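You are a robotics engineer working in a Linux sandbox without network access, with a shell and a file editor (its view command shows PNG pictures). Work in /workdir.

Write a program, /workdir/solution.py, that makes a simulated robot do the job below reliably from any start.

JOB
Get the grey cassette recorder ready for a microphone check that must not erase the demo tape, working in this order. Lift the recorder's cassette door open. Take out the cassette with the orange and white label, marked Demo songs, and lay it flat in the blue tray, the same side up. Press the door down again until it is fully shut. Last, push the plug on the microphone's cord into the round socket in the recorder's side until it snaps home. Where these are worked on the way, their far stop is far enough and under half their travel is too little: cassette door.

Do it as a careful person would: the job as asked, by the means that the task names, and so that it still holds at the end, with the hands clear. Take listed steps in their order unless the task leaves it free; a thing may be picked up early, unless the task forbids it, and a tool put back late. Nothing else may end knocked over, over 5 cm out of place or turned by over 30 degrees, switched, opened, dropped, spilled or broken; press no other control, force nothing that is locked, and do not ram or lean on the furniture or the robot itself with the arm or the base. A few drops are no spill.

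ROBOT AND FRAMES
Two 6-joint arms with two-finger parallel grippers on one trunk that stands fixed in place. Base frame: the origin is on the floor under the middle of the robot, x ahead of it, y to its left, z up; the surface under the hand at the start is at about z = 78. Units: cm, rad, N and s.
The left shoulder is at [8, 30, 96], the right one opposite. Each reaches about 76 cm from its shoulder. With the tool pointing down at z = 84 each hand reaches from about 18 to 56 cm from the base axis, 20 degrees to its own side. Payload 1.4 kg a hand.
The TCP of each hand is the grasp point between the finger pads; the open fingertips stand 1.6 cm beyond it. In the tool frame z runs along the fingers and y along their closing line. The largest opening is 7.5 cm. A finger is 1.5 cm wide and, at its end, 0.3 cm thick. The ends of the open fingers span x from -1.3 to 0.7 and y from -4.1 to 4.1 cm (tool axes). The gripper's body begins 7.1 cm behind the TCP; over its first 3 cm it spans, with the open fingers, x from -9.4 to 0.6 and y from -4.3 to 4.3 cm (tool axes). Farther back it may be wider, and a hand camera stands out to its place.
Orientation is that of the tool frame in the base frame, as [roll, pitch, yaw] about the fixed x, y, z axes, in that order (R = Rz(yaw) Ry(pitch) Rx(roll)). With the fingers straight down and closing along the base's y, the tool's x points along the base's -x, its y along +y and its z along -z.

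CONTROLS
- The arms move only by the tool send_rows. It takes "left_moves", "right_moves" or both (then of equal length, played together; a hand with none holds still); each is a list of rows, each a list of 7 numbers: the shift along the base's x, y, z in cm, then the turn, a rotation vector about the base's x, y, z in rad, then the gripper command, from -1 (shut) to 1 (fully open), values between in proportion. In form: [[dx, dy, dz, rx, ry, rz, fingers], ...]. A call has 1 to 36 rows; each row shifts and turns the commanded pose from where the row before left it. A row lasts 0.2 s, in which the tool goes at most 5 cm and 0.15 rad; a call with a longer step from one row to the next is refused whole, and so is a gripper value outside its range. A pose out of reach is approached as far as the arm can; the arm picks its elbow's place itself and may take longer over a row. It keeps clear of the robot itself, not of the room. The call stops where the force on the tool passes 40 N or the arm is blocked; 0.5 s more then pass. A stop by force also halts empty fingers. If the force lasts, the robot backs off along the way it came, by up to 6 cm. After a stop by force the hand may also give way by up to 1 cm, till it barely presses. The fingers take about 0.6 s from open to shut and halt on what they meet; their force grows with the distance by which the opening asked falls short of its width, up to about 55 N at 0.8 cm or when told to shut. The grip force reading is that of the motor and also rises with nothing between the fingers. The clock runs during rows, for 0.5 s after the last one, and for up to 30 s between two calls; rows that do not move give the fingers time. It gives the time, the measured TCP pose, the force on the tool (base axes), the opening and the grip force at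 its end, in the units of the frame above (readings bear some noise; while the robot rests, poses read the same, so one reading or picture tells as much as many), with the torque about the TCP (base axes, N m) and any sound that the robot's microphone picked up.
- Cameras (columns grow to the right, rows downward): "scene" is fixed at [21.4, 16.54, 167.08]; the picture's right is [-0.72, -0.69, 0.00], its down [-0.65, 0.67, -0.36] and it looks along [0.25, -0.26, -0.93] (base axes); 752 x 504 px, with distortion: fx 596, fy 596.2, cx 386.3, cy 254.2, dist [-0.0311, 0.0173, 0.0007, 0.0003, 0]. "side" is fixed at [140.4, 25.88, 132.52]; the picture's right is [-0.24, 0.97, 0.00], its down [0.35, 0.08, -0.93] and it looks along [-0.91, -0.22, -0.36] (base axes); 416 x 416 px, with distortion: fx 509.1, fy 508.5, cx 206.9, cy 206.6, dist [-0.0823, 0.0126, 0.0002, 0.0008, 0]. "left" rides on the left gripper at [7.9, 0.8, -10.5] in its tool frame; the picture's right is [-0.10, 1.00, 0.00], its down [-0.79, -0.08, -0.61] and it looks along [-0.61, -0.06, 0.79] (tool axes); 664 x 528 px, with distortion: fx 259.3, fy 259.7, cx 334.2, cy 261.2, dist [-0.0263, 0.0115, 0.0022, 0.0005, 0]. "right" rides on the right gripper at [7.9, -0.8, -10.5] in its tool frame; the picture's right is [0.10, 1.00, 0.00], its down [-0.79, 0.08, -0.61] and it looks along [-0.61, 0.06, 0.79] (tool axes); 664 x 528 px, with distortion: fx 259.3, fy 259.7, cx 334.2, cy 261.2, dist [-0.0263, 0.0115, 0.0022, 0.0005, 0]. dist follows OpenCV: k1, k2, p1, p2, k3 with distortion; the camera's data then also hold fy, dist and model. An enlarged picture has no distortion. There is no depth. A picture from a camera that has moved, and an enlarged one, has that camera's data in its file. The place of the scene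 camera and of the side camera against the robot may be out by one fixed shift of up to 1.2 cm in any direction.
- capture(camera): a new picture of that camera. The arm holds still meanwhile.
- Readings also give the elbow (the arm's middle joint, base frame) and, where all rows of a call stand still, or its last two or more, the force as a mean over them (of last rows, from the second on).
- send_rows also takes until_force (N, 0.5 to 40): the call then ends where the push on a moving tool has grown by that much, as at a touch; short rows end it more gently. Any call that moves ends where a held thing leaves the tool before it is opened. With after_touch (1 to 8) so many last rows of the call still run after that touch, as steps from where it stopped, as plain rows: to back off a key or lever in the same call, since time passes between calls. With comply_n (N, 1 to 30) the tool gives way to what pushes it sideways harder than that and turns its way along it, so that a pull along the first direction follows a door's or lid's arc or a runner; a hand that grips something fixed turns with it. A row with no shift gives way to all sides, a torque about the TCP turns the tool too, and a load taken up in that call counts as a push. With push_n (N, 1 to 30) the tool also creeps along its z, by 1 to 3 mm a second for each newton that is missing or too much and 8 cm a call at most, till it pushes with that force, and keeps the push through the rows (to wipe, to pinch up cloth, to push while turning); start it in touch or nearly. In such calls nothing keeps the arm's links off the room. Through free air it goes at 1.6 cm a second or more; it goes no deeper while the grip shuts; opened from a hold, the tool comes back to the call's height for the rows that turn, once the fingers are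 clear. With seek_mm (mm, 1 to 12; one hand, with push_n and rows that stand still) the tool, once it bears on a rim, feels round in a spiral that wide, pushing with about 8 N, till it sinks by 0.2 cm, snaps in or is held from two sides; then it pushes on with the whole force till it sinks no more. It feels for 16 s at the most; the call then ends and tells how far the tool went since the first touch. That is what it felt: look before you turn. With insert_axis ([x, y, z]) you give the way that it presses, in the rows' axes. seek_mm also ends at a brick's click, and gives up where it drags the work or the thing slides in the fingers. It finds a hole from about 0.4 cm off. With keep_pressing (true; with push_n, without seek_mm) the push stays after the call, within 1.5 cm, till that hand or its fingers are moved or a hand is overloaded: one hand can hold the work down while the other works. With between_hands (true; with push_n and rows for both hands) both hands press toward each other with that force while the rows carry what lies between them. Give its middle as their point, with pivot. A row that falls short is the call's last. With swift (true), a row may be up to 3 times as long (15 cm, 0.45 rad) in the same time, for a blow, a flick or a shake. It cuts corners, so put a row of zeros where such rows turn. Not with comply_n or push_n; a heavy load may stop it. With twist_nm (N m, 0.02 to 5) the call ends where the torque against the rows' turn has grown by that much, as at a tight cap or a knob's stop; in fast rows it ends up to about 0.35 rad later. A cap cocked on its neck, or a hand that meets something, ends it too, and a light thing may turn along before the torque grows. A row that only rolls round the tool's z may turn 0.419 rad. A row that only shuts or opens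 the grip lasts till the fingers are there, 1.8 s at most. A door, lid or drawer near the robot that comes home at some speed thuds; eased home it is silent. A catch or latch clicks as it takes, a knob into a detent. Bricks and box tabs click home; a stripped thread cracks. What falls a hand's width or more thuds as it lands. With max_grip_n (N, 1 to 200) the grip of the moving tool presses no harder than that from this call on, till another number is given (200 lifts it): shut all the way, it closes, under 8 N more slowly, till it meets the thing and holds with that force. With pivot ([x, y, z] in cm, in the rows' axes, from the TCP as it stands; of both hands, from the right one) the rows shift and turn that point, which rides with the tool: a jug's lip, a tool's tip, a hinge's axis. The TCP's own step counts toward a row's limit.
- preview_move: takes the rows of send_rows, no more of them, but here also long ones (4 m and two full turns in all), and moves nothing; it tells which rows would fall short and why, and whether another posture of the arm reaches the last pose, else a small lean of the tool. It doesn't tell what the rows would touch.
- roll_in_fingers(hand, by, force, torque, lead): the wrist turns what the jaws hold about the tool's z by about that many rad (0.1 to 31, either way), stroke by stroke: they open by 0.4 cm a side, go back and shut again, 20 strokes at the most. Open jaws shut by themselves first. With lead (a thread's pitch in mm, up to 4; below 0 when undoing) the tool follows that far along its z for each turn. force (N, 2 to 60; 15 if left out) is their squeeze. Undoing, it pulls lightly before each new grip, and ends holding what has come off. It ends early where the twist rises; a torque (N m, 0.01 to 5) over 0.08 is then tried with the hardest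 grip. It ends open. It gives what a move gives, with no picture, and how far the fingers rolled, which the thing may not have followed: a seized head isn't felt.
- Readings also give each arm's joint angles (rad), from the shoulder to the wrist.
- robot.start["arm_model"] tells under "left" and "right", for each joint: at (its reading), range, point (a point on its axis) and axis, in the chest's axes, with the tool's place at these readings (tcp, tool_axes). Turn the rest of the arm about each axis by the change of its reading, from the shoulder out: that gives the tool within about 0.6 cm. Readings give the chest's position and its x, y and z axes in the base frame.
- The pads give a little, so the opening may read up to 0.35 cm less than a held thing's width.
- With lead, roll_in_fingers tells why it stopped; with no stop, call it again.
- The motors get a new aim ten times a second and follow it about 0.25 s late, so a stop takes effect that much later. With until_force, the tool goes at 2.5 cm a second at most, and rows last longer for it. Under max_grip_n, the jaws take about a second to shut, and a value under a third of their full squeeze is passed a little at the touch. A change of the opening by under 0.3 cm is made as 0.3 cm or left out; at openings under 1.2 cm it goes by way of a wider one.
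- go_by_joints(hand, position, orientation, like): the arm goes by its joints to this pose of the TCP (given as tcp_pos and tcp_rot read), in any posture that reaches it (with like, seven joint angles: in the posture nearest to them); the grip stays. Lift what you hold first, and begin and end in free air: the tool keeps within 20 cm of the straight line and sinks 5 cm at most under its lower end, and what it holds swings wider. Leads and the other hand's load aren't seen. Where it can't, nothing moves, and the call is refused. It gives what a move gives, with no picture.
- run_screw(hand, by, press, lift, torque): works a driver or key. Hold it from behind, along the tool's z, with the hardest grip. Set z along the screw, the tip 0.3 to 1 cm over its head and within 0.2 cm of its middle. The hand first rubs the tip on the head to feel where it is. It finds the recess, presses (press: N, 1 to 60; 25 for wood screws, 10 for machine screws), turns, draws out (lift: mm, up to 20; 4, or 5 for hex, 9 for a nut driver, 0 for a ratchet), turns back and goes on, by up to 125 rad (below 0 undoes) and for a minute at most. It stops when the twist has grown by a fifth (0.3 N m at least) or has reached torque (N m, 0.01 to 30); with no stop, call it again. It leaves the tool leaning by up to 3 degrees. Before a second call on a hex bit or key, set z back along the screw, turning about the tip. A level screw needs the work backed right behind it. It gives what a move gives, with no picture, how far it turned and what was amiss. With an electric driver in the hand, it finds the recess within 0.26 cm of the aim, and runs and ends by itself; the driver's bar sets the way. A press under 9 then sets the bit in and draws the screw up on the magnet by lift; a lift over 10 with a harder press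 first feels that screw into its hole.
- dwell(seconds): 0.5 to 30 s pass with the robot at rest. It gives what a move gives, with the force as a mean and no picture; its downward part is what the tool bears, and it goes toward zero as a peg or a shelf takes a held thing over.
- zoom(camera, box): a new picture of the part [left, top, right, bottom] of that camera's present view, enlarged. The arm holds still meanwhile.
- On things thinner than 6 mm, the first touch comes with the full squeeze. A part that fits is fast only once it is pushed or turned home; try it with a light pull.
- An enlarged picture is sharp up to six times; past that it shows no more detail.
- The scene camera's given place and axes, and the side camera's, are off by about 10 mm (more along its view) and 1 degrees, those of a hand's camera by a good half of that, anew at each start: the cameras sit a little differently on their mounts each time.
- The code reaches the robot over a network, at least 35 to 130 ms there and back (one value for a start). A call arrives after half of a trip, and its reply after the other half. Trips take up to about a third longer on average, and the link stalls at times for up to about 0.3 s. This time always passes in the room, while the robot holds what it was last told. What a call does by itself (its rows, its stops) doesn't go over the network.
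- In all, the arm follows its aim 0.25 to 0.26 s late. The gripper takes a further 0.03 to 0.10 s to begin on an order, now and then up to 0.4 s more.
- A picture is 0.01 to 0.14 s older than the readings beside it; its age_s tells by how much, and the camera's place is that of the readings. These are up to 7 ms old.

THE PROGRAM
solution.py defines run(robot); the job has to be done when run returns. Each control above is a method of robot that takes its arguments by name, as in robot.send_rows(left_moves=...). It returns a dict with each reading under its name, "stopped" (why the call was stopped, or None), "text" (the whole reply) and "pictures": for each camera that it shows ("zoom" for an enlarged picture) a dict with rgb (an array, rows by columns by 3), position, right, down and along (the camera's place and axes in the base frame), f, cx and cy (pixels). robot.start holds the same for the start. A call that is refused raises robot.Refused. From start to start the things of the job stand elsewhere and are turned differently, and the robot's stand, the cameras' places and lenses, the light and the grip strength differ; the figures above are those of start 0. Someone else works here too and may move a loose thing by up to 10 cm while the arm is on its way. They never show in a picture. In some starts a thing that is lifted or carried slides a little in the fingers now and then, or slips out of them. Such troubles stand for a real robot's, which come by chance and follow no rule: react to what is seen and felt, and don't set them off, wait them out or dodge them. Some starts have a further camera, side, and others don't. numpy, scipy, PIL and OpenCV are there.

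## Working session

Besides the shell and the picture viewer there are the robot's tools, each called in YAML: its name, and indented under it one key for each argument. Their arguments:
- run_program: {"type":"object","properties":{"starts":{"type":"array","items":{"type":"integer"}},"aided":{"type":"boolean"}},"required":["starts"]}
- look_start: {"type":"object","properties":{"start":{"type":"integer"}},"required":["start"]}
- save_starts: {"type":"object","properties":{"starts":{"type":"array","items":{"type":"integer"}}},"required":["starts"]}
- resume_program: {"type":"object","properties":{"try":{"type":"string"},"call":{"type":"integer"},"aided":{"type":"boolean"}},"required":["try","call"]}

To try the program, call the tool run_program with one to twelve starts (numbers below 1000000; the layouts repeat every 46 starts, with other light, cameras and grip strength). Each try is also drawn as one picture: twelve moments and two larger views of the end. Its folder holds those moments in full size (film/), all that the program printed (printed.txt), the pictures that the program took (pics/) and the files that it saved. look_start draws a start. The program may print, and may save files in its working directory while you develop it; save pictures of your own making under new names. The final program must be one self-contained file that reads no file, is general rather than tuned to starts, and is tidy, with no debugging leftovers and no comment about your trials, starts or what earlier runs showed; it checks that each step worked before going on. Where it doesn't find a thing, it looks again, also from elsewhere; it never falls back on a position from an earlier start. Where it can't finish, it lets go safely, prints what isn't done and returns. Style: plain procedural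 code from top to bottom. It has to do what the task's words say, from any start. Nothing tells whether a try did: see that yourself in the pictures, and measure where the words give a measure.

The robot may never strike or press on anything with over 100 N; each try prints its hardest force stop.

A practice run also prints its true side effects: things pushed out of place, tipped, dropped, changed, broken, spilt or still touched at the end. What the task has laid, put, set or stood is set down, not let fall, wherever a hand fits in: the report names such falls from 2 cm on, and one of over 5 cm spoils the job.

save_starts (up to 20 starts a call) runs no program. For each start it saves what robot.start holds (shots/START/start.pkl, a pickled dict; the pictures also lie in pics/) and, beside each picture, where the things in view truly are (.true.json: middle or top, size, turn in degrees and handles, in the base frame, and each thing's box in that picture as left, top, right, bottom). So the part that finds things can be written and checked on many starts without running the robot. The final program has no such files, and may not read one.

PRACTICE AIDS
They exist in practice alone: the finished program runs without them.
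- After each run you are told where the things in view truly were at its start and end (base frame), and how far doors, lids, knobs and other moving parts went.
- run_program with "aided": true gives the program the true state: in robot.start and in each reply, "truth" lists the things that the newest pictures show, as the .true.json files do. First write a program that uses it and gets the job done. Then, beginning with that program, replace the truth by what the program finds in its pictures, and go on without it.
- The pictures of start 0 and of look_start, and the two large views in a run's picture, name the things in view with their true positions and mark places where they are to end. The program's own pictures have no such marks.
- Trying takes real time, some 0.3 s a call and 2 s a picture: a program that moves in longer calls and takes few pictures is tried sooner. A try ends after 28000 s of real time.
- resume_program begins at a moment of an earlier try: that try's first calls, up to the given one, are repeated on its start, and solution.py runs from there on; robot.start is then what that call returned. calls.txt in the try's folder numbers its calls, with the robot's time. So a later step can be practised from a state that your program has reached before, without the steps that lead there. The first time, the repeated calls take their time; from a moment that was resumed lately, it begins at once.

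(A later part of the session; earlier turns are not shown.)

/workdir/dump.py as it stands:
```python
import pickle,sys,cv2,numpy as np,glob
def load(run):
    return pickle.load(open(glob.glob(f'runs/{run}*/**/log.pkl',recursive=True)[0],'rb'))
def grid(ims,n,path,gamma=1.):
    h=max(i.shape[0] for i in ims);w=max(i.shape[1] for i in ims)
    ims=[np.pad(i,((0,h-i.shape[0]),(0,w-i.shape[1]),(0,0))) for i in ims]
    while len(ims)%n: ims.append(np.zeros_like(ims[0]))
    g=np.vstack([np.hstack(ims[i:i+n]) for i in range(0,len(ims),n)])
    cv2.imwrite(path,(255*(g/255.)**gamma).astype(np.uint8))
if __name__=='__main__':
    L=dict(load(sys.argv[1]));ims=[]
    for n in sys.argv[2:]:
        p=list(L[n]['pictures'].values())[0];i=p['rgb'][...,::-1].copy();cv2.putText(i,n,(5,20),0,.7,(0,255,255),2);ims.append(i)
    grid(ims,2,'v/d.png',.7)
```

run_program:
  starts: [47,50,53,56,59,64,66,74]

```text
start 47: the program ran to its end; ended at 341 s after 318 calls; force stops 0; side effects: none; picture: runs/071_start47/film.png
truly, at the start (base frame, cm): cassette door middle [54.0, 7.6, 83.8], turned to -0.0 degrees (shut 0.0, open 100.0); cassette tape middle [55.1, 8.0, 84.5], turned 39.0 degrees; blue battery tray middle [46.7, -24.7, 78.7], turned 32.0 degrees; microphone plug middle [37.2, 10.1, 78.6], turned -100.0 degrees; recorder microphone socket middle [46.5, 7.0, 80.4], turned -90.0 degrees; microphone cord middle [35.6, 29.4, 79.0]; recorder mains cord middle [60.9, 24.1, 81.5]; usb stick middle [60.6, -32.5, 78.4], turned 90.0 degrees; usb stick middle [60.6, -36.0, 78.4], turned 90.0 degrees; cassette recorder middle [54.0, 10.0, 80.5], turned 0.0 degrees; rechargeable battery middle [64.0, -27.0, 78.7], turned -180.0 degrees; tempo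 weight middle [60.4, 46.7, 92.2], slid to 4.0 (shut 0.0, open 8.5); rechargeable battery middle [64.0, -23.0, 78.7], turned -180.0 degrees; microphone middle [48.6, 52.8, 79.9], turned 145.0 degrees; rechargeable battery middle [64.0, -20.0, 78.7], turned -180.0 degrees; metronome pendulum middle [60.3, 49.8, 82.1], turned to 16.8 degrees (shut -36.0, open 36.0)
truly, at the end (base frame, cm): cassette door middle [54.0, 7.6, 83.8], turned to -0.0 degrees (shut 0.0, open 100.0); cassette tape middle [46.9, -24.9, 78.8], turned 31.0 degrees; blue battery tray middle [46.6, -24.9, 78.7], turned 32.0 degrees; microphone plug middle [44.5, 7.0, 80.4], turned -90.0 degrees; recorder microphone socket middle [46.5, 7.0, 80.4], turned -90.0 degrees; microphone cord middle [41.4, 24.9, 78.7]; microphone middle [52.2, 49.9, 79.9], turned -84.0 degrees; usb stick middle [60.6, -32.5, 78.4], turned 90.0 degrees; usb stick middle [60.6, -36.0, 78.4], turned 90.0 degrees; recorder mains cord middle [61.0, 24.1, 81.5]; rechargeable battery middle [64.0, -27.0, 78.7], turned -180.0 degrees; metronome winding key middle [66.5, 42.9, 83.0], turned to -0.0 degrees (shut 0.0, open 360.0); rechargeable battery middle [64.0, -23.0, 78.7], turned -180.0 degrees; cassette recorder middle [54.0, 10.0, 80.5], turned 0.0 degrees; wooden metronome middle [65.1, 49.9, 88.7], turned -84.0 degrees; rechargeable battery middle [64.0, -20.0, 78.7], turned -180.0 degrees
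truly, parts that move: cassette door turns from 0 (shut) to 100 (open) degrees: -0 at the start, -0 to 97.9 on the way, -0 at the end; tempo weight slides from 0 (shut) to 85 (open) mm: 40 at the start, 40 to 40 on the way, 40 at the end; metronome pendulum turns from -36 (shut) to 36 (open) degrees: 16.8 at the start, 16.8 to 16.8 on the way, 16.8 at the end; recorder record button slides from 0 (shut) to 3 (open) mm: -0 at the start, -0 to -0 on the way, -0 at the end; recorder play button slides from 0 (shut) to 3 (open) mm: -0 at the start, -0 to -0 on the way, -0 at the end; recorder rewind button slides from 0 (shut) to 3 (open) mm: -0 at the start, -0 to -0 on the way, -0 at the end; recorder volume knob turns from 0 (shut) to 270 (open) degrees: 135 at the start, 135 to 135 on the way, 135 at the end; recorder stop button slides from 0 (shut) to 3 (open) mm: -0 at the start, -0 to -0 on the way, -0 at the end

start 50: the program ran to its end; ended at 363 s after 325 calls; force stops 0; side effects: none; picture: runs/071_start50/film.png
truly, at the start (base frame, cm): cassette door middle [64.0, 7.6, 83.8], turned to -0.0 degrees (shut 0.0, open 100.0); cassette tape middle [64.9, 6.5, 84.5], turned 1.0 degrees; blue battery tray middle [51.5, -10.6, 78.7], turned -86.0 degrees; microphone plug middle [47.2, 10.1, 78.6], turned -100.0 degrees; recorder microphone socket middle [56.5, 7.0, 80.4], turned -90.0 degrees; microphone cord middle [45.6, 29.4, 79.0]; cassette recorder middle [64.0, 10.0, 80.5], turned 0.0 degrees; recorder mains cord middle [70.9, 24.1, 81.5]; usb stick middle [70.6, -32.5, 78.4], turned 90.0 degrees; microphone middle [58.6, 52.8, 79.9], turned 145.0 degrees; usb stick middle [70.6, -36.0, 78.4], turned 90.0 degrees; tempo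 weight middle [70.4, 46.7, 92.2], slid to 4.0 (shut 0.0, open 8.5); rechargeable battery middle [74.0, -27.0, 78.7], turned -180.0 degrees; recorder record button middle [58.9, -0.6, 83.2], slid to -0.0 (shut 0.0, open 0.3); rechargeable battery middle [74.0, -23.0, 78.7], turned -180.0 degrees; metronome pendulum middle [70.3, 49.8, 82.1], turned to 16.8 degrees (shut -36.0, open 36.0)
truly, at the end (base frame, cm): cassette door middle [64.0, 7.6, 83.8], turned to -0.0 degrees (shut 0.0, open 100.0); cassette tape middle [51.5, -10.8, 78.8], turned 93.0 degrees; blue battery tray middle [51.4, -10.7, 78.7], turned -86.0 degrees; microphone plug middle [54.6, 7.0, 80.4], turned -90.0 degrees; recorder microphone socket middle [56.5, 7.0, 80.4], turned -90.0 degrees; microphone cord middle [51.5, 24.8, 78.6]; microphone middle [62.2, 49.9, 79.9], turned -79.0 degrees; usb stick middle [70.6, -32.5, 78.4], turned 90.0 degrees; usb stick middle [70.6, -36.0, 78.4], turned 90.0 degrees; recorder mains cord middle [70.9, 24.1, 81.5]; cassette recorder middle [64.0, 10.0, 80.5], turned 0.0 degrees; rechargeable battery middle [74.0, -27.0, 78.7], turned -180.0 degrees; recorder record button middle [59.0, -0.6, 83.2], slid to -0.0 (shut 0.0, open 0.3); rechargeable battery middle [74.0, -23.0, 78.7], turned -180.0 degrees; rechargeable battery middle [74.0, -20.0, 78.7], turned -180.0 degrees; metronome winding key middle [76.5, 42.9, 83.0], turned to -0.0 degrees (shut 0.0, open 360.0)
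truly, parts that move: cassette door turns from 0 (shut) to 100 (open) degrees: -0 at the start, -0 to 99.8 on the way, -0 at the end; tempo weight slides from 0 (shut) to 85 (open) mm: 40 at the start, 40 to 40 on the way, 40 at the end; recorder record button slides from 0 (shut) to 3 (open) mm: -0 at the start, -0 to -0 on the way, -0 at the end; metronome pendulum turns from -36 (shut) to 36 (open) degrees: 16.8 at the start, 16.8 to 16.8 on the way, 16.8 at the end; recorder play button slides from 0 (shut) to 3 (open) mm: -0 at the start, -0 to -0 on the way, -0 at the end; recorder rewind button slides from 0 (shut) to 3 (open) mm: -0 at the start, -0 to -0 on the way, -0 at the end; recorder volume knob turns from 0 (shut) to 270 (open) degrees: 135 at the start, 135 to 135 on the way, 135 at the end; recorder stop button slides from 0 (shut) to 3 (open) mm: -0 at the start, -0 to -0 on the way, -0 at the end

start 53: the program ran to its end; ended at 372 s after 354 calls; force stops 0; side effects: none; picture: runs/071_start53/film.png
truly, at the start (base frame, cm): cassette door middle [64.0, 7.6, 83.8], turned to -0.0 degrees (shut 0.0, open 100.0); cassette tape middle [65.8, 7.4, 84.5], turned 7.0 degrees; blue battery tray middle [52.2, -12.9, 78.7], turned 93.0 degrees; microphone plug middle [47.2, 10.1, 78.6], turned -100.0 degrees; recorder microphone socket middle [56.5, 7.0, 80.4], turned -90.0 degrees; microphone cord middle [45.6, 29.4, 79.0]; usb stick middle [70.6, -32.5, 78.4], turned 90.0 degrees; microphone middle [58.6, 52.8, 79.9], turned 145.0 degrees; cassette recorder middle [64.0, 10.0, 80.5], turned 0.0 degrees; recorder mains cord middle [70.9, 24.1, 81.5]; usb stick middle [70.6, -36.0, 78.4], turned 90.0 degrees; metronome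 catch middle [68.4, 48.4, 81.5], slid to 1.59 (shut 0.0, open 1.6); tempo weight middle [70.4, 46.7, 92.2], slid to 4.0 (shut 0.0, open 8.5); recorder record button middle [58.9, -0.6, 83.2], slid to -0.0 (shut 0.0, open 0.3); rechargeable battery middle [74.0, -27.0, 78.7], turned -180.0 degrees; rechargeable battery middle [74.0, -23.0, 78.7], turned -180.0 degrees
truly, at the end (base frame, cm): cassette door middle [64.0, 7.6, 83.8], turned to -0.0 degrees (shut 0.0, open 100.0); cassette tape middle [52.2, -12.9, 78.8], turned 92.0 degrees; blue battery tray middle [52.1, -13.0, 78.7], turned 92.0 degrees; microphone plug middle [54.5, 7.0, 80.4], turned -90.0 degrees; recorder microphone socket middle [56.5, 7.0, 80.4], turned -90.0 degrees; microphone cord middle [51.4, 24.9, 78.7]; microphone middle [62.2, 50.0, 79.9], turned -86.0 degrees; tempo weight middle [70.4, 46.7, 92.2], slid to 4.0 (shut 0.0, open 8.5); metronome catch middle [68.4, 48.4, 81.5], slid to 1.59 (shut 0.0, open 1.6); usb stick middle [70.6, -32.5, 78.4], turned 90.0 degrees; usb stick middle [70.6, -36.0, 78.4], turned 90.0 degrees; recorder mains cord middle [70.9, 24.1, 81.5]; metronome pendulum middle [70.3, 49.8, 82.1], turned to 16.8 degrees (shut -36.0, open 36.0); cassette recorder middle [64.0, 10.0, 80.5], turned 0.0 degrees; rechargeable battery middle [74.0, -27.0, 78.7], turned -180.0 degrees; rechargeable battery middle [74.0, -23.0, 78.7], turned -180.0 degrees
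truly, parts that move: cassette door turns from 0 (shut) to 100 (open) degrees: -0 at the start, -0 to 98.5 on the way, -0 at the end; metronome catch slides from 0 (shut) to 16 (open) mm: 15.9 at the start, 15.9 to 15.9 on the way, 15.9 at the end; tempo weight slides from 0 (shut) to 85 (open) mm: 40 at the start, 40 to 40 on the way, 40 at the end; recorder record button slides from 0 (shut) to 3 (open) mm: -0 at the start, -0 to -0 on the way, -0 at the end; recorder play button slides from 0 (shut) to 3 (open) mm: -0 at the start, -0 to -0 on the way, -0 at the end; recorder rewind button slides from 0 (shut) to 3 (open) mm: -0 at the start, -0 to -0 on the way, -0 at the end; recorder volume knob turns from 0 (shut) to 270 (open) degrees: 135 at the start, 135 to 135 on the way, 135 at the end; recorder stop button slides from 0 (shut) to 3 (open) mm: -0 at the start, -0 to -0 on the way, -0 at the end

start 56: the program ran to its end; ended at 347 s after 324 calls; force stops 0; side effects: none; picture: runs/071_start56/film.png
truly, at the start (base frame, cm): cassette door middle [59.0, 7.6, 83.8], turned to -0.0 degrees (shut 0.0, open 100.0); cassette tape middle [59.0, 6.8, 84.5], turned 53.0 degrees; blue battery tray middle [53.6, -21.1, 78.7], turned 78.0 degrees; microphone plug middle [42.2, 10.1, 78.6], turned -100.0 degrees; recorder microphone socket middle [51.5, 7.0, 80.4], turned -90.0 degrees; microphone cord middle [40.6, 29.4, 79.0]; recorder mains cord middle [65.9, 24.1, 81.5]; usb stick middle [65.6, -32.5, 78.4], turned 90.0 degrees; usb stick middle [65.6, -36.0, 78.4], turned 90.0 degrees; cassette recorder middle [59.0, 10.0, 80.5], turned 0.0 degrees; microphone middle [53.6, 52.8, 79.9], turned 145.0 degrees; metronome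 catch middle [63.4, 48.4, 81.5], slid to 1.59 (shut 0.0, open 1.6); tempo weight middle [65.4, 46.7, 92.2], slid to 4.0 (shut 0.0, open 8.5); rechargeable battery middle [69.0, -27.0, 78.7], turned -180.0 degrees; rechargeable battery middle [69.0, -23.0, 78.7], turned -180.0 degrees; rechargeable battery middle [69.0, -20.0, 78.7], turned -180.0 degrees
truly, at the end (base frame, cm): cassette door middle [59.0, 7.6, 83.8], turned to -0.0 degrees (shut 0.0, open 100.0); cassette tape middle [53.4, -21.0, 78.8], turned 79.0 degrees; blue battery tray middle [53.5, -21.1, 78.7], turned 78.0 degrees; microphone plug middle [49.5, 7.0, 80.4], turned -90.0 degrees; recorder microphone socket middle [51.5, 7.0, 80.4], turned -90.0 degrees; microphone cord middle [46.5, 24.9, 78.7]; microphone middle [57.2, 50.0, 79.9], turned -93.0 degrees; metronome catch middle [63.4, 48.4, 81.5], slid to 1.59 (shut 0.0, open 1.6); usb stick middle [65.6, -32.5, 78.4], turned 90.0 degrees; usb stick middle [65.6, -36.0, 78.4], turned 90.0 degrees; recorder mains cord middle [65.9, 24.1, 81.5]; cassette recorder middle [59.0, 10.0, 80.5], turned 0.0 degrees; rechargeable battery middle [69.0, -27.0, 78.7], turned -180.0 degrees; rechargeable battery middle [69.0, -23.0, 78.7], turned -180.0 degrees; metronome winding key middle [71.5, 42.9, 83.0], turned to -0.0 degrees (shut 0.0, open 360.0); rechargeable battery middle [69.0, -20.0, 78.7], turned -180.0 degrees
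truly, parts that move: cassette door turns from 0 (shut) to 100 (open) degrees: -0 at the start, -0 to 98.4 on the way, -0 at the end; metronome catch slides from 0 (shut) to 16 (open) mm: 15.9 at the start, 15.9 to 15.9 on the way, 15.9 at the end; tempo weight slides from 0 (shut) to 85 (open) mm: 40 at the start, 40 to 40 on the way, 40 at the end; recorder record button slides from 0 (shut) to 3 (open) mm: -0 at the start, -0 to -0 on the way, -0 at the end; recorder play button slides from 0 (shut) to 3 (open) mm: -0 at the start, -0 to -0 on the way, -0 at the end; recorder rewind button slides from 0 (shut) to 3 (open) mm: -0 at the start, -0 to -0 on the way, -0 at the end; recorder volume knob turns from 0 (shut) to 270 (open) degrees: 135 at the start, 135 to 135 on the way, 135 at the end; recorder stop button slides from 0 (shut) to 3 (open) mm: -0 at the start, -0 to -0 on the way, -0 at the end

start 59: the program ran to its end; ended at 373 s after 349 calls; force stops 0; side effects: none; picture: runs/071_start59/film.png
truly, at the start (base frame, cm): cassette door middle [54.0, 7.6, 83.8], turned to -0.0 degrees (shut 0.0, open 100.0); cassette tape middle [54.0, 8.0, 84.5], turned 0.0 degrees; blue battery tray middle [51.8, -19.7, 78.7], turned -33.0 degrees; microphone plug middle [37.2, 10.1, 78.6], turned -100.0 degrees; recorder microphone socket middle [46.5, 7.0, 80.4], turned -90.0 degrees; microphone cord middle [35.6, 29.4, 79.0]; recorder mains cord middle [60.9, 24.1, 81.5]; usb stick middle [60.6, -32.5, 78.4], turned 90.0 degrees; usb stick middle [60.6, -36.0, 78.4], turned 90.0 degrees; cassette recorder middle [54.0, 10.0, 80.5], turned 0.0 degrees; rechargeable battery middle [64.0, -27.0, 78.7], turned -180.0 degrees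; tempo weight middle [60.4, 46.7, 92.2], slid to 4.0 (shut 0.0, open 8.5); rechargeable battery middle [64.0, -23.0, 78.7], turned -180.0 degrees; metronome catch middle [58.4, 48.4, 81.5], slid to 1.59 (shut 0.0, open 1.6); microphone middle [48.6, 52.8, 79.9], turned 145.0 degrees; rechargeable battery middle [64.0, -20.0, 78.7], turned -180.0 degrees
truly, at the end (base frame, cm): cassette door middle [54.0, 7.6, 83.8], turned to -0.0 degrees (shut 0.0, open 100.0); cassette tape middle [51.8, -19.8, 78.8], turned -32.0 degrees; blue battery tray middle [51.6, -19.8, 78.7], turned -33.0 degrees; microphone plug middle [44.5, 7.0, 80.4], turned -90.0 degrees; recorder microphone socket middle [46.5, 7.0, 80.4], turned -90.0 degrees; microphone cord middle [41.4, 24.8, 78.7]; metronome catch middle [58.4, 48.4, 81.5], slid to 1.59 (shut 0.0, open 1.6); usb stick middle [60.6, -32.5, 78.4], turned 90.0 degrees; usb stick middle [60.6, -36.0, 78.4], turned 90.0 degrees; recorder mains cord middle [60.9, 24.1, 81.5]; rechargeable battery middle [64.0, -27.0, 78.7], turned -180.0 degrees; metronome winding key middle [66.5, 42.9, 83.0], turned to -0.0 degrees (shut 0.0, open 360.0); rechargeable battery middle [64.0, -23.0, 78.7], turned -180.0 degrees; cassette recorder middle [54.0, 10.0, 80.5], turned 0.0 degrees; wooden metronome middle [65.1, 49.9, 88.7], turned -84.0 degrees; rechargeable battery middle [64.0, -20.0, 78.7], turned -180.0 degrees
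truly, parts that move: cassette door turns from 0 (shut) to 100 (open) degrees: -0 at the start, -0 to 97.7 on the way, -0 at the end; tempo weight slides from 0 (shut) to 85 (open) mm: 40 at the start, 40 to 40 on the way, 40 at the end; metronome catch slides from 0 (shut) to 16 (open) mm: 15.9 at the start, 15.9 to 15.9 on the way, 15.9 at the end; recorder record button slides from 0 (shut) to 3 (open) mm: -0 at the start, -0 to -0 on the way, -0 at the end; recorder play button slides from 0 (shut) to 3 (open) mm: -0 at the start, -0 to -0 on the way, -0 at the end; recorder rewind button slides from 0 (shut) to 3 (open) mm: -0 at the start, -0 to -0 on the way, -0 at the end; recorder volume knob turns from 0 (shut) to 270 (open) degrees: 135 at the start, 135 to 135 on the way, 135 at the end; recorder stop button slides from 0 (shut) to 3 (open) mm: -0 at the start, -0 to -0 on the way, -0 at the end

start 64: the program ran to its end; ended at 325 s after 318 calls; force stops 0; side effects: none; picture: runs/071_start64/film.png
truly, at the start (base frame, cm): cassette door middle [59.0, 12.6, 83.8], turned to -0.0 degrees (shut 0.0, open 100.0); cassette tape middle [59.2, 12.0, 84.5], turned 92.0 degrees; blue battery tray middle [51.5, -16.4, 78.7], turned -110.0 degrees; microphone plug middle [42.2, 15.1, 78.6], turned -100.0 degrees; recorder microphone socket middle [51.5, 12.0, 80.4], turned -90.0 degrees; microphone cord middle [40.6, 34.4, 79.0]; cassette recorder middle [59.0, 15.0, 80.5], turned 0.0 degrees; recorder mains cord middle [65.9, 29.1, 81.5]; usb stick middle [65.6, -31.0, 78.4], turned 90.0 degrees; usb stick middle [65.6, -27.5, 78.4], turned 90.0 degrees; recorder record button middle [53.9, 4.4, 83.2], slid to -0.0 (shut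 0.0, open 0.3); recorder play button middle [57.3, 4.4, 83.2], slid to -0.0 (shut 0.0, open 0.3); rechargeable battery middle [69.0, -22.0, 78.7], turned -180.0 degrees; rechargeable battery middle [69.0, -18.0, 78.7], turned -180.0 degrees; recorder rewind button middle [60.7, 4.4, 83.2], slid to -0.0 (shut 0.0, open 0.3); tempo weight middle [65.4, 51.7, 92.2], slid to 4.0 (shut 0.0, open 8.5)
truly, at the end (base frame, cm): cassette door middle [59.0, 12.6, 83.8], turned to -0.0 degrees (shut 0.0, open 100.0); cassette tape middle [51.5, -16.6, 78.8], turned -112.0 degrees; blue battery tray middle [51.4, -16.5, 78.7], turned -111.0 degrees; microphone plug middle [49.5, 12.0, 80.4], turned -90.0 degrees; recorder microphone socket middle [51.5, 12.0, 80.4], turned -90.0 degrees; microphone cord middle [46.5, 29.8, 78.6]; recorder mains cord middle [65.9, 29.1, 81.5]; tempo weight middle [65.4, 51.8, 92.2], slid to 4.0 (shut 0.0, open 8.5); microphone middle [57.2, 54.9, 79.9], turned -85.0 degrees; usb stick middle [65.6, -31.0, 78.4], turned 90.0 degrees; usb stick middle [65.6, -27.5, 78.4], turned 90.0 degrees; cassette recorder middle [59.0, 15.0, 80.5], turned 0.0 degrees; metronome catch middle [63.4, 53.4, 81.5], slid to 1.59 (shut 0.0, open 1.6); metronome pendulum middle [65.3, 54.8, 82.1], turned to 16.8 degrees (shut -36.0, open 36.0); rechargeable battery middle [69.0, -22.0, 78.7], turned -180.0 degrees; recorder record button middle [53.9, 4.4, 83.2], slid to -0.0 (shut 0.0, open 0.3)
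truly, parts that move: cassette door turns from 0 (shut) to 100 (open) degrees: -0 at the start, -0 to 100 on the way, -0 at the end; recorder record button slides from 0 (shut) to 3 (open) mm: -0 at the start, -0 to -0 on the way, -0 at the end; recorder play button slides from 0 (shut) to 3 (open) mm: -0 at the start, -0 to -0 on the way, -0 at the end; recorder rewind button slides from 0 (shut) to 3 (open) mm: -0 at the start, -0 to -0 on the way, -0 at the end; tempo weight slides from 0 (shut) to 85 (open) mm: 40 at the start, 40 to 40 on the way, 40 at the end; recorder volume knob turns from 0 (shut) to 270 (open) degrees: 135 at the start, 135 to 135 on the way, 135 at the end; recorder stop button slides from 0 (shut) to 3 (open) mm: -0 at the start, -0 to -0 on the way, -0 at the end; metronome pendulum turns from -36 (shut) to 36 (open) degrees: 16.8 at the start, 16.8 to 16.8 on the way, 16.8 at the end

start 66: the program ran to its end; ended at 398 s after 385 calls; force stops 0; side effects: none; picture: runs/071_start66/film.png
truly, at the start (base frame, cm): cassette door middle [69.0, 2.6, 83.8], turned to -0.0 degrees (shut 0.0, open 100.0); cassette tape middle [69.8, 2.8, 84.5], turned -9.0 degrees; blue battery tray middle [56.8, -17.1, 78.7], turned 48.0 degrees; microphone plug middle [52.2, 5.1, 78.6], turned -100.0 degrees; recorder microphone socket middle [61.5, 2.0, 80.4], turned -90.0 degrees; microphone cord middle [50.6, 24.4, 79.0]; microphone middle [63.6, 47.8, 79.9], turned 145.0 degrees; recorder record button middle [63.9, -5.6, 83.2], slid to -0.0 (shut 0.0, open 0.3); recorder play button middle [67.3, -5.6, 83.2], slid to -0.0 (shut 0.0, open 0.3); metronome catch middle [73.4, 43.4, 81.5], slid to 1.59 (shut 0.0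, open 1.6); tempo weight middle [75.4, 41.7, 92.2], slid to 4.0 (shut 0.0, open 8.5); usb stick middle [75.6, -37.5, 78.4], turned 90.0 degrees; recorder mains cord middle [75.9, 19.1, 81.5]; usb stick middle [75.6, -41.0, 78.4], turned 90.0 degrees; metronome pendulum middle [75.3, 44.8, 82.1], turned to 16.8 degrees (shut -36.0, open 36.0); cassette recorder middle [69.0, 5.0, 80.5], turned 0.0 degrees
truly, at the end (base frame, cm): cassette door middle [69.3, 2.6, 83.8], turned to -0.0 degrees (shut 0.0, open 100.0); cassette tape middle [57.0, -16.6, 78.8], turned 47.0 degrees; blue battery tray middle [56.5, -17.1, 78.7], turned 48.0 degrees; microphone plug middle [59.7, 1.2, 78.6], turned -85.0 degrees; recorder microphone socket middle [61.8, 2.0, 80.4], turned -90.0 degrees; microphone cord middle [56.8, 19.6, 78.4]; microphone middle [67.2, 45.0, 79.9], turned -92.0 degrees; metronome catch middle [73.4, 43.4, 81.5], slid to 1.59 (shut 0.0, open 1.6); tempo weight middle [75.4, 41.7, 92.2], slid to 4.0 (shut 0.0, open 8.5); recorder record button middle [64.3, -5.6, 83.2], slid to -0.0 (shut 0.0, open 0.3); metronome pendulum middle [75.3, 44.8, 82.1], turned to 16.8 degrees (shut -36.0, open 36.0); usb stick middle [75.6, -37.5, 78.4], turned 90.0 degrees; usb stick middle [75.6, -41.0, 78.4], turned 90.0 degrees; recorder play button middle [67.7, -5.6, 83.2], slid to -0.0 (shut 0.0, open 0.3); rechargeable battery middle [79.0, -32.0, 78.7], turned -180.0 degrees; recorder mains cord middle [76.0, 19.2, 81.5]
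truly, parts that move: cassette door turns from 0 (shut) to 100 (open) degrees: -0 at the start, -0 to 97.4 on the way, -0 at the end; recorder record button slides from 0 (shut) to 3 (open) mm: -0 at the start, -0 to -0 on the way, -0 at the end; recorder play button slides from 0 (shut) to 3 (open) mm: -0 at the start, -0 to -0 on the way, -0 at the end; metronome catch slides from 0 (shut) to 16 (open) mm: 15.9 at the start, 15.9 to 15.9 on the way, 15.9 at the end; tempo weight slides from 0 (shut) to 85 (open) mm: 40 at the start, 40 to 40 on the way, 40 at the end; metronome pendulum turns from -36 (shut) to 36 (open) degrees: 16.8 at the start, 16.8 to 16.8 on the way, 16.8 at the end; recorder rewind button slides from 0 (shut) to 3 (open) mm: -0 at the start, -0 to -0 on the way, -0 at the end; recorder volume knob turns from 0 (shut) to 270 (open) degrees: 135 at the start, 135 to 135 on the way, 135 at the end
Stopped: the plug is nowhere to be seen. Not done: plug the microphone in.

start 74: the program ran to its end; ended at 410 s after 366 calls; force stops 0; side effects: none; picture: runs/071_start74/film.png
truly, at the start (base frame, cm): cassette door middle [59.0, 7.6, 83.8], turned to -0.0 degrees (shut 0.0, open 100.0); cassette tape middle [59.9, 6.9, 84.5], turned 115.0 degrees; blue battery tray middle [69.4, -8.5, 78.7], turned -2.0 degrees; microphone plug middle [42.2, 10.1, 78.6], turned -100.0 degrees; recorder microphone socket middle [51.5, 7.0, 80.4], turned -90.0 degrees; microphone cord middle [40.6, 29.4, 79.0]; recorder mains cord middle [65.9, 24.1, 81.5]; usb stick middle [65.6, -32.5, 78.4], turned 90.0 degrees; usb stick middle [65.6, -36.0, 78.4], turned 90.0 degrees; cassette recorder middle [59.0, 10.0, 80.5], turned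 0.0 degrees; microphone middle [53.6, 52.8, 79.9], turned 145.0 degrees; metronome catch middle [63.4, 48.4, 81.5], slid to 1.59 (shut 0.0, open 1.6); tempo weight middle [65.4, 46.7, 92.2], slid to 4.0 (shut 0.0, open 8.5); rechargeable battery middle [69.0, -27.0, 78.7], turned -180.0 degrees; rechargeable battery middle [69.0, -23.0, 78.7], turned -180.0 degrees; rechargeable battery middle [69.0, -20.0, 78.7], turned -180.0 degrees
truly, at the end (base frame, cm): cassette door middle [59.0, 7.6, 83.8], turned to -0.0 degrees (shut 0.0, open 100.0); cassette tape middle [69.6, -8.7, 78.8], turned 179.0 degrees; blue battery tray middle [69.2, -8.8, 78.7], turned -2.0 degrees; microphone plug middle [49.5, 7.0, 80.4], turned -90.0 degrees; recorder microphone socket middle [51.5, 7.0, 80.4], turned -90.0 degrees; microphone cord middle [46.5, 24.9, 78.7]; microphone middle [57.2, 50.0, 79.9], turned -88.0 degrees; tempo weight middle [65.4, 46.8, 92.2], slid to 4.0 (shut 0.0, open 8.5); usb stick middle [65.6, -32.5, 78.4], turned 90.0 degrees; usb stick middle [65.6, -36.0, 78.4], turned 90.0 degrees; recorder mains cord middle [65.9, 24.1, 81.5]; metronome pendulum middle [65.3, 49.8, 82.1], turned to 16.8 degrees (shut -36.0, open 36.0); rechargeable battery middle [69.0, -27.0, 78.7], turned -180.0 degrees; cassette recorder middle [59.0, 10.0, 80.5], turned 0.0 degrees; rechargeable battery middle [69.0, -23.0, 78.7], turned -180.0 degrees; metronome winding key middle [71.5, 42.9, 83.0], turned to -0.0 degrees (shut 0.0, open 360.0)
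truly, parts that move: cassette door turns from 0 (shut) to 100 (open) degrees: -0 at the start, -0 to 99.3 on the way, -0 at the end; metronome catch slides from 0 (shut) to 16 (open) mm: 15.9 at the start, 15.9 to 15.9 on the way, 15.9 at the end; tempo weight slides from 0 (shut) to 85 (open) mm: 40 at the start, 40 to 40 on the way, 40 at the end; recorder record button slides from 0 (shut) to 3 (open) mm: -0 at the start, -0 to -0 on the way, -0 at the end; recorder play button slides from 0 (shut) to 3 (open) mm: -0 at the start, -0 to -0 on the way, -0 at the end; recorder rewind button slides from 0 (shut) to 3 (open) mm: -0 at the start, -0 to -0 on the way, -0 at the end; recorder volume knob turns from 0 (shut) to 270 (open) degrees: 135 at the start, 135 to 135 on the way, 135 at the end; recorder stop button slides from 0 (shut) to 3 (open) mm: -0 at the start, -0 to -0 on the way, -0 at the end
```

```bash
cd /workdir && python3 sm.py 071 2>&1 | tail -30
```

```text
071_start47 |3:find |6:clear right40 |22:open door99 |40:lay right15 49:SLID[-0.01 -0.03 -0.18] [-0.1  4.4  0. ] tray[ 0.2 -0.1  0.2] |59:shut 61:click door0 |67:plug press6N seat[ 3.04  0.01 -0.03]-0.2 81:snap[-19  10  16] 
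071_start50 |3:find |6:clear left40 |21:clear |23:open door101 |41:lay right20 50:SLID[ 0.29 -0.06  0.17] [ 0.6  0.1 -0.1] tray[-0.1 -0.1  0.1] |60:shut 62:click door0 |68:plug press5N seat[ 2.84  0.06 -0.01]-0.3 82:snap[-17   7  14] 
071_start53 |3:find |6:clear left50 |20:open door99 |38:lay right30 47:stopped in row 2 (right hand): the held thing left the tool; 48:LOST |50:lay right25 tray[ 0.1 -0.1  0.1] |71:shut 73:click door0 |79:plug press4N seat[ 2.93  0.03 -0.03]-0.1 93:snap[-14   5  14] 
071_start56 |3:find |6:clear right45 |22:open door99 |40:lay right15 tray[0.  0.1 0.2] |59:shut 61:click door0 |67:plug press6N seat[ 2.8   0.05 -0.02]-0.2 81:snap[-20  10  14] 
071_start59 |3:find |6:clear left20 |20:open door98 |38:lay right15 tray[0.1 0.1 0.2] |57:shut 59:click door0 |65:plug |76:plug press6N 99:snap[-22  12  20] seat[2.96 0.03 0.03]-0.2 
071_start64 |3:find |6:clear left45 |20:open door101 |38:lay right20 tray[-0.1 -0.1  0.1] |57:shut 59:click door0 |65:plug press4N 78:snap[-19  11  19] seat[ 2.81  0.08 -0.02]-0.3 
071_start66 |3:find |6:clear left55 14:SLID[ 0.28 -0.01  0.12] [-0.3 -0.8 -0.1] 15:SLID[-0.31 -0.01  0.05] [ 0.4 -0.8 -0.1] |20:open door98 |38:lay right40 tray[ 0.7 -0.1  0.1] |57:shut 59:click door0 |65:plug press5N seat[ 3.5   0.03 -0.09]-0.1 79:snap[-19   9  12] 81:pop |85:plug Stopped: the plug is nowhere to be seen. Not done: plug the microphone in.
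071_start74 |3:find |6:clear left40 14:stopped in row 6 (left hand): the held thing left the tool;  15:LOST |17:clear left35 |31:open door100 |49:lay right40 |57:lay right40 tray[0.5 0.1 0.1] |78:shut 80:click door0 |86:plug press6N seat[ 2.95  0.06 -0.03]-0.3 100:snap[-16   8  16] 
```

View /workdir/runs/071_start66/film.png

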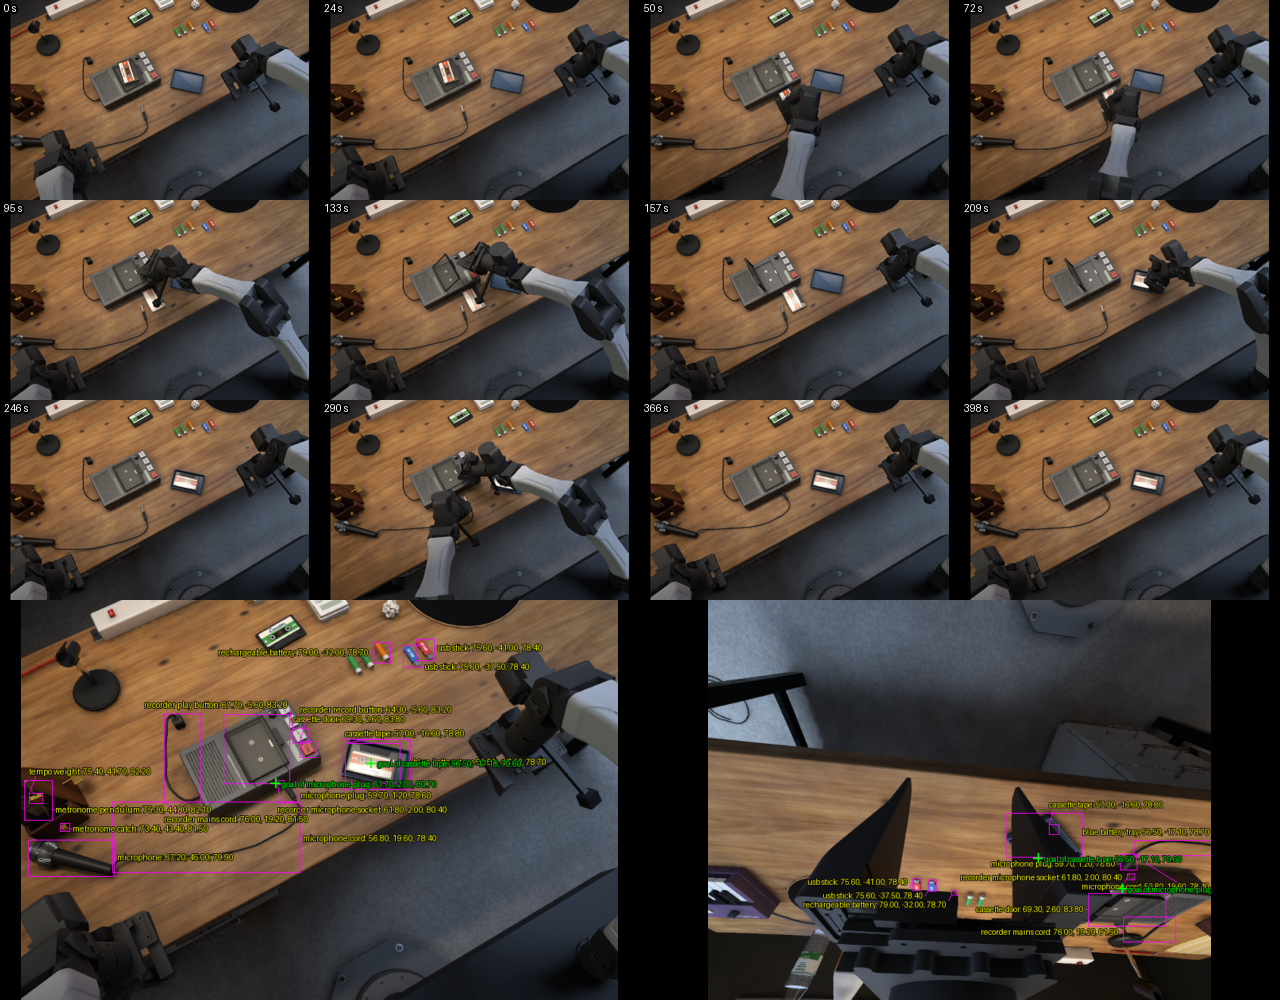

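```bash
cd /workdir && python3 lg.py 071_start66 70:88 -f -t | cut -c1-330; cat dbg.py | head -60; grep -n "" runs/071_start66/calls.txt | sed -n '295,345p' | cut -c1-200
```

```text
70 t271.1 creep  [ 0.04  0.01 -0.02] [-0.1 -0.1  0.1] [ 0.19 -0.04 -2.04] [-0.3 -0.2  0.6] glide/pick_plug 36/0 27/1 28/2 -8/2 58/2 18/2 56/-0 0/1 1/3 0/3 2/4 -1/4 -1/5 2/5 1/6 0/6 0/7 1/7 0/7 0/8 3/8 l:3.77[-9.1, 6.2, 8.5] r:6.86[1.2, -0.2, 0.1] 
71 t281.7 look right [69.51  3.37 77.38] y-1.0 0.57 [-0.63 -0.35  0.56] [1.4 0.8 0.4] l:1.07[3.2, -1.1, -0.8] r:7.46[-8.8, -2.0, -0.2] 
72 t304.4 creep  [-0.25 -0.16 -1.8 ] [-0.8  1.3 -0.1] [-2.94 -1.32 -6.25] [-4.6 10.  -0.7] hold_recorder/insert_plug -25/1 30/1 21/1 32/1 16/1 24/2 48/2 13/2 4/2 1/2 -1/2 2/3 2/3 2/4 5/4 1/5 2/3 0/4 -3/4 2/5 1/5 2/5 0/6 1/6 5/7 3/7 l:1.07[2.7, -1.1, -0.5] r:0.00[-9.8, -2.8, 7.1] 
73 t305.6 pressing  [-0.08  0.02  0.16] [-1.1  1.6 -0.2] [-3.18 -1.62 -5.98] [-4.9 10.3 -0.8] l:1.07[2.7, 0.2, -0.7] r:0.00[5.7, 2.3, 5.4] 
74 t305.6 look left [68.64  3.32 78.03] y-0.7 0.67 [0.11 0.02 0.17] [0.7 0.8 0. ] l:1.07[2.7, 0.2, -0.7] r:0.00[5.7, 2.3, 5.4] 
75 t309.6 socket left [68.68  3.61 78.02] y-0.6 0.38 [0.05 0.17 0.02] [-0.  0. -0.] l:1.07[3.9, -2.2, 0.4] r:0.00[5.1, 2.0, 4.5] 
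76 t309.6 pin left [54.36  0.27 79.73] y-1.0 0.60 [-0.07  0.01 -0.21] [ 0.   0.3 -0.3] l:1.07[3.9, -2.2, 0.4] r:0.00[5.1, 2.0, 4.5] 
77 t324.9 creep  [1.3  0.02 0.14] [-0.3 -1.5  0.6] [1.52 0.26 0.2 ] [-0.4 -3.1  1.5] seat_plug/push_plug_home 34/6 45/5 23/8 28/9 33/5 33/6 41/7 33/5 25/5 28/6 28/8 7/9 15/8 3/9 4/2 2/11 2/8 l:1.07[-7.5, 2.1, 2.9] r:0.00[4.4, 2.6, 4.7] 
78 t326.4 seat  [ 3.5   0.03 -0.09] -0.09 l:1.07[-19.0, 7.4, 9.7] r:0.00[3.5, 2.4, 5.4] 
79 t334.5 TEXT  heard: snap ['heard'] l:1.07[-19.3, 8.6, 12.2] r:0.00[2.4, 1.8, 5.5] 
80 t334.5 creep  [ 0.42 -0.17 -0.03] [ 0.5 -1.2  0.9] [ 4.33  1.07 -0.22] [  1.4 -10.    5.3] push_plug_home/insert_plug 5/15 5/16 2/15 5/18 2/16 1/16 4/21 2/20 22/19 l:1.07[-19.3, 8.6, 12.2] r:0.00[2.4, 1.8, 5.5] 
81 t335.9 TEXT  heard: pop ['heard'] l:1.07[0.5, 0.8, 3.2] r:0.00[3.8, 1.8, 5.4] 
82 t354.2 look left [68.78  3.32 78.06] y-0.7 0.64 [-0.11  0.12 -0.03] [0.  0.2 0. ] l:7.46[-0.2, -0.4, -1.1] r:0.00[3.4, 0.0, 0.7] 
83 t354.2 plug home left [57.56  0.58 80.34] y3.6 0.26 [-1.86  0.03 -0.06] [0.  0.7 4.2] l:7.46[-0.2, -0.4, -1.1] r:0.00[3.4, 0.0, 0.7] 
84 t359.8 recorder scene [68.91  3.47 78.01] y-0.2 0.73 l:7.46[6.6, 0.5, -0.5] r:0.00[2.8, -0.7, -0.6] 
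85 t359.8 STEP plug the microphone in   l:7.46[6.6, 0.5, -0.5] r:0.00[2.8, -0.7, -0.6] 
86 t359.8 plug scene [ 60.2  -13.86  78.6 ] y-42.3 0.40 l:7.46[6.6, 0.5, -0.5] r:0.00[2.8, -0.7, -0.6] 
87 t369.5 look left [68.05  3.57 78.03] y-0.5 0.73 [ 0.52 -0.06 -0.36] [-0.4 -1.   0.3] l:7.46[-9.3, 3.9, -3.0] r:0.00[2.4, 0.3, 1.1] 


import pickle
LOG = []
def note(tag, view=None, pose=None, support=None, *more):
    entry = dict(tag=tag, pose=pose, support=support, more=more, now={k: v for k, v in now.items() if k != "pictures"},
                 arms=pickle.loads(pickle.dumps(arms)), things=pickle.loads(pickle.dumps(things)))
    if view is not None:
        entry["view"] = {k: (v.astype(np.uint8) if k == "image" else v) for k, v in view.items() if isinstance(k, str) and k != "linear"}
    with open("log.pkl", "ab") as file:
        pickle.dump(entry, file)


def snap(robot, cam, spot, r, tag):
    if cam != "side":
        note(tag, enlarged(robot, take_view(robot, cam), np.array(spot, float), r))


def heard(reply):
    extra = [l for l in reply["text"].split("\n") if not l.startswith(("left", "right", "chest", "t:", "stops so")) and l.strip()]
    if extra:
        note("TEXT", None, None, None, " / ".join(extra)[:300], [k for k in reply if not k.startswith(("left", "right", "chest")) and k not in ("t", "text", "pictures", "stopped")])


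def Trace(t):
    return {"trace": np.array(t), "by": __import__("inspect").stack()[2].function + "/" + __import__("inspect").stack()[3].function}


def firm(robot, aside, steps=22, adv=0.3, rot=0.4):
    R = things["recorder"][:3, :3]; way = R[:, 0]
    target = hand_pose("left"); out = []
    for k in range(steps):
        rest = gap(hand_pose("left"), target)
        play(robot, "left", [np.r_[adv * way + R @ np.array(aside, float), rot * rest[3:].clip(-0.05, 0.05)]])
        g = gap(target, hand_pose("left"))
        out.append("%.2f,%.2f,%.2f %d,%d,%d r%d,%d" % (*g[:3], *np.round(now["left_contact_force"]), now["right_contact_force"][0], now["right_contact_force"][2]))
        if now["stopped"] or snapped() or g[0] > 1.6: break
    print(" | ".join(out), now.get("heard"), now["stopped"], lead("left").round(2))


def wiggle(robot, tag, size=1.2):
    start = hand_pose("left"); out = []
    for d in ((0, 1, 0), (0, -1, 0), (0, -1, 0), (0, 1, 0), (0, 0, 1), (0, 0, -1), (0, 0, -1), (0, 0, 1)):
        shift(robot, "left", size * np.array(d, float), pace=0.4)
        out.append("%.2f,%.2f,%.2f" % tuple(gap(start, hand_pose("left"))[:3]))
    print(tag, " | ".join(out), now.get("heard"))


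def probe(robot, grip, offsets):
    way = things["recorder"][:3, 0]
    for dy, dz in offsets:
        off = frame((0, dy, dz))
        move(robot, "left", off @ socket_pose(grip, 0.8), 0.3)
        left = creep(robot, "left", off @ socket_pose(grip, 4.7), way, 1.0)
        a = gap(socket_pose(grip, 0), hand_pose("left"))[:3]
        shift(robot, "left", (0.6, 0, -1.5), pace=0.4)
        b = gap(socket_pose(grip, 0), hand_pose("left"))[:3]
        print((dy, dz), a.round(2), b.round(2), now.get("heard"))
        shift(robot, "left", (-2.5, 0, 1.5), pace=0.6)

295:295 294.9 s send_rows
296:296 295.7 s send_rows
297:297 296.5 s send_rows
298:298 297.3 s send_rows
299:299 298.1 s send_rows
300:300 298.8 s send_rows
301:301 299.6 s send_rows
302:302 300.4 s send_rows
303:303 301.1 s send_rows
304:304 301.9 s send_rows
305:305 302.7 s send_rows
306:306 303.4 s send_rows
307:307 304.4 s send_rows
308:308 305.6 s send_rows
309:309 305.7 s capture
310:310 308.1 s send_rows
311:311 308.8 s send_rows
312:312 309.6 s send_rows
313:313 309.7 s capture
314:314 309.7 s zoom
315:315 311.0 s send_rows
316:316 311.8 s send_rows
317:317 312.6 s send_rows
318:318 313.3 s send_rows
319:319 314.1 s send_rows
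320:320 314.9 s send_rows
321:321 315.6 s send_rows
322:322 316.4 s send_rows
323:323 317.2 s send_rows
324:324 317.9 s send_rows
325:325 318.7 s send_rows
326:326 319.5 s send_rows
327:327 320.3 s send_rows
328:328 321.0 s send_rows
329:329 321.8 s send_rows
330:330 322.6 s send_rows
331:331 323.3 s send_rows
332:332 324.1 s send_rows
333:333 324.9 s send_rows
334:334 326.4 s send_rows
335:335 327.6 s send_rows
336:336 328.4 s send_rows
337:337 329.1 s send_rows
338:338 329.9 s send_rows
339:339 330.7 s send_rows
340:340 331.4 s send_rows
341:341 332.2 s send_rows
342:342 333.0 s send_rows
343:343 333.8 s send_rows
344:344 334.5 s send_rows
345:345 335.9 s send_rows
```

```bash
cd /workdir && cat sm.py | head -50; cat dev.py | head -40; grep -l "heard: pop" runs/*/log.pkl 2>/dev/null; df -h . | tail -1
```

```text
from lg import *
import os
for d in sorted(glob.glob(f'runs/{sys.argv[1]}*')):
    L=entries(os.path.basename(d)+'/..'*0) if False else None
    f=open(d+'/log.pkl','rb');L=[]
    while True:
        try: L.append(pickle.load(f))
        except EOFError: break
    o=[];low={}
    for i,e in enumerate(L):
        t=e['tag'];m=e['more']
        if t.startswith('STEP'): o.append(f'|{i}:'+t.split()[1])
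        elif t=='MISS': o.append(f'{i}:MISS{m[0][0]}{norm(m[1][:3]):.1f}')
        elif t=='TEXT':
            s=e['now'].get('heard') or m[0][:60]
            o.append(f'{i}:{s}'+(str(np.round(e['now']['left_contact_force']).astype(int)) if s=='snap' else ''))
        elif t=='angle': o.append(f'door{m[0]}')
        elif t=='plan': o.append(f'{m[0]}{m[1] and round(m[1])}')
        elif t=='seat': o.append('seat'+str(m[0].round(2))+f'{m[-1]:.1f}')
        elif t=='pressing': o.append(f"press{e['now']['right_contact_force'][2]:.0f}N")
        elif t=='in tray' and norm(m[0][:3])<3: o.append('tray'+str(m[0][:3].round(1)))
        elif t=='cassette held' and (norm(m[0][:3])>.3 or norm(m[0][3:])>.05): o.append(f'{i}:SLID{fm(m[0])}')
        elif t.upper()==t or t.startswith('!'): o.append(f'{i}:{t}')
        if e['support'] is not None and t!='angle':
            k=t+('@s' if e.get('view',{}).get('camera')=='scene' else '')
            low[k]=min(low.get(k,(9,0)),(round(float(e['support']),2),i))
    print(os.path.basename(d),' '.join(o),open(d+'/printed.txt').read().strip()[-200:])
    if '-s' in sys.argv: print('    ',' '.join(f'{k}={v[0]}({v[1]})' for k,v in low.items()))
import pickle,glob,time,json,sys
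for _f in ("p0_head","p1_vision","p2_motion","p3_look","p4_job"): exec(open(f"/workdir/{_f}.py").read())
things.update({"scene camera": np.eye(4), "door": 0.0, "failed picks": 0})
for _h in SHOULDERS: arms[_h] = {"shift": np.zeros(3), "turn": np.eye(3), "mount": np.eye(4), "grip": 1.0, "out": False, "placed": False}
def note(*a): pass
from dump import load,grid
from summ import things as truth
np.set_printoptions(precision=2,suppress=True,linewidth=170)
def draw(view,items,scale=1,text=''):
    im=(255*(view['image'][...,::-1]/255)**.75).astype(np.uint8).copy()
    im[view['free']==0]//=2
    im=cv2.resize(im,None,fx=scale,fy=scale,interpolation=cv2.INTER_CUBIC if scale>=1 else cv2.INTER_AREA)
    for parts,pose,col in items:
        e=parts(view,pose) if callable(parts) else outline(view,parts,pose,4)
        if len(e[0])==0: continue
        for u in edge_pixels(view,e,pose)[0]:
            if np.abs(u).max()<5000: cv2.circle(im,tuple(np.round(((u+.5)*scale-.5)*16).astype(int)),14,col,-1,cv2.LINE_AA,4)
    cv2.putText(im,text,(5,18),0,.6,(0,255,255),2)
    return im
def tcp(r,h):
    T=np.eye(4);T[:3,:3]=Rotation.from_euler('xyz',r[h+'_tcp_rot']).as_matrix();T[:3,3]=r[h+'_tcp_pos'];return T
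def rv(T): return np.degrees(Rotation.from_matrix(T[:3,:3]).as_rotvec())
def placed(parts,T,tint=True):
    return [(apply(T,m),h,r,t if tint else None) for m,h,r,t in parts]
runs/034_start20/log.pkl
runs/035_start20/log.pkl
runs/071_start66/log.pkl
/dev/vda        252G   11G   71G  14% /
```

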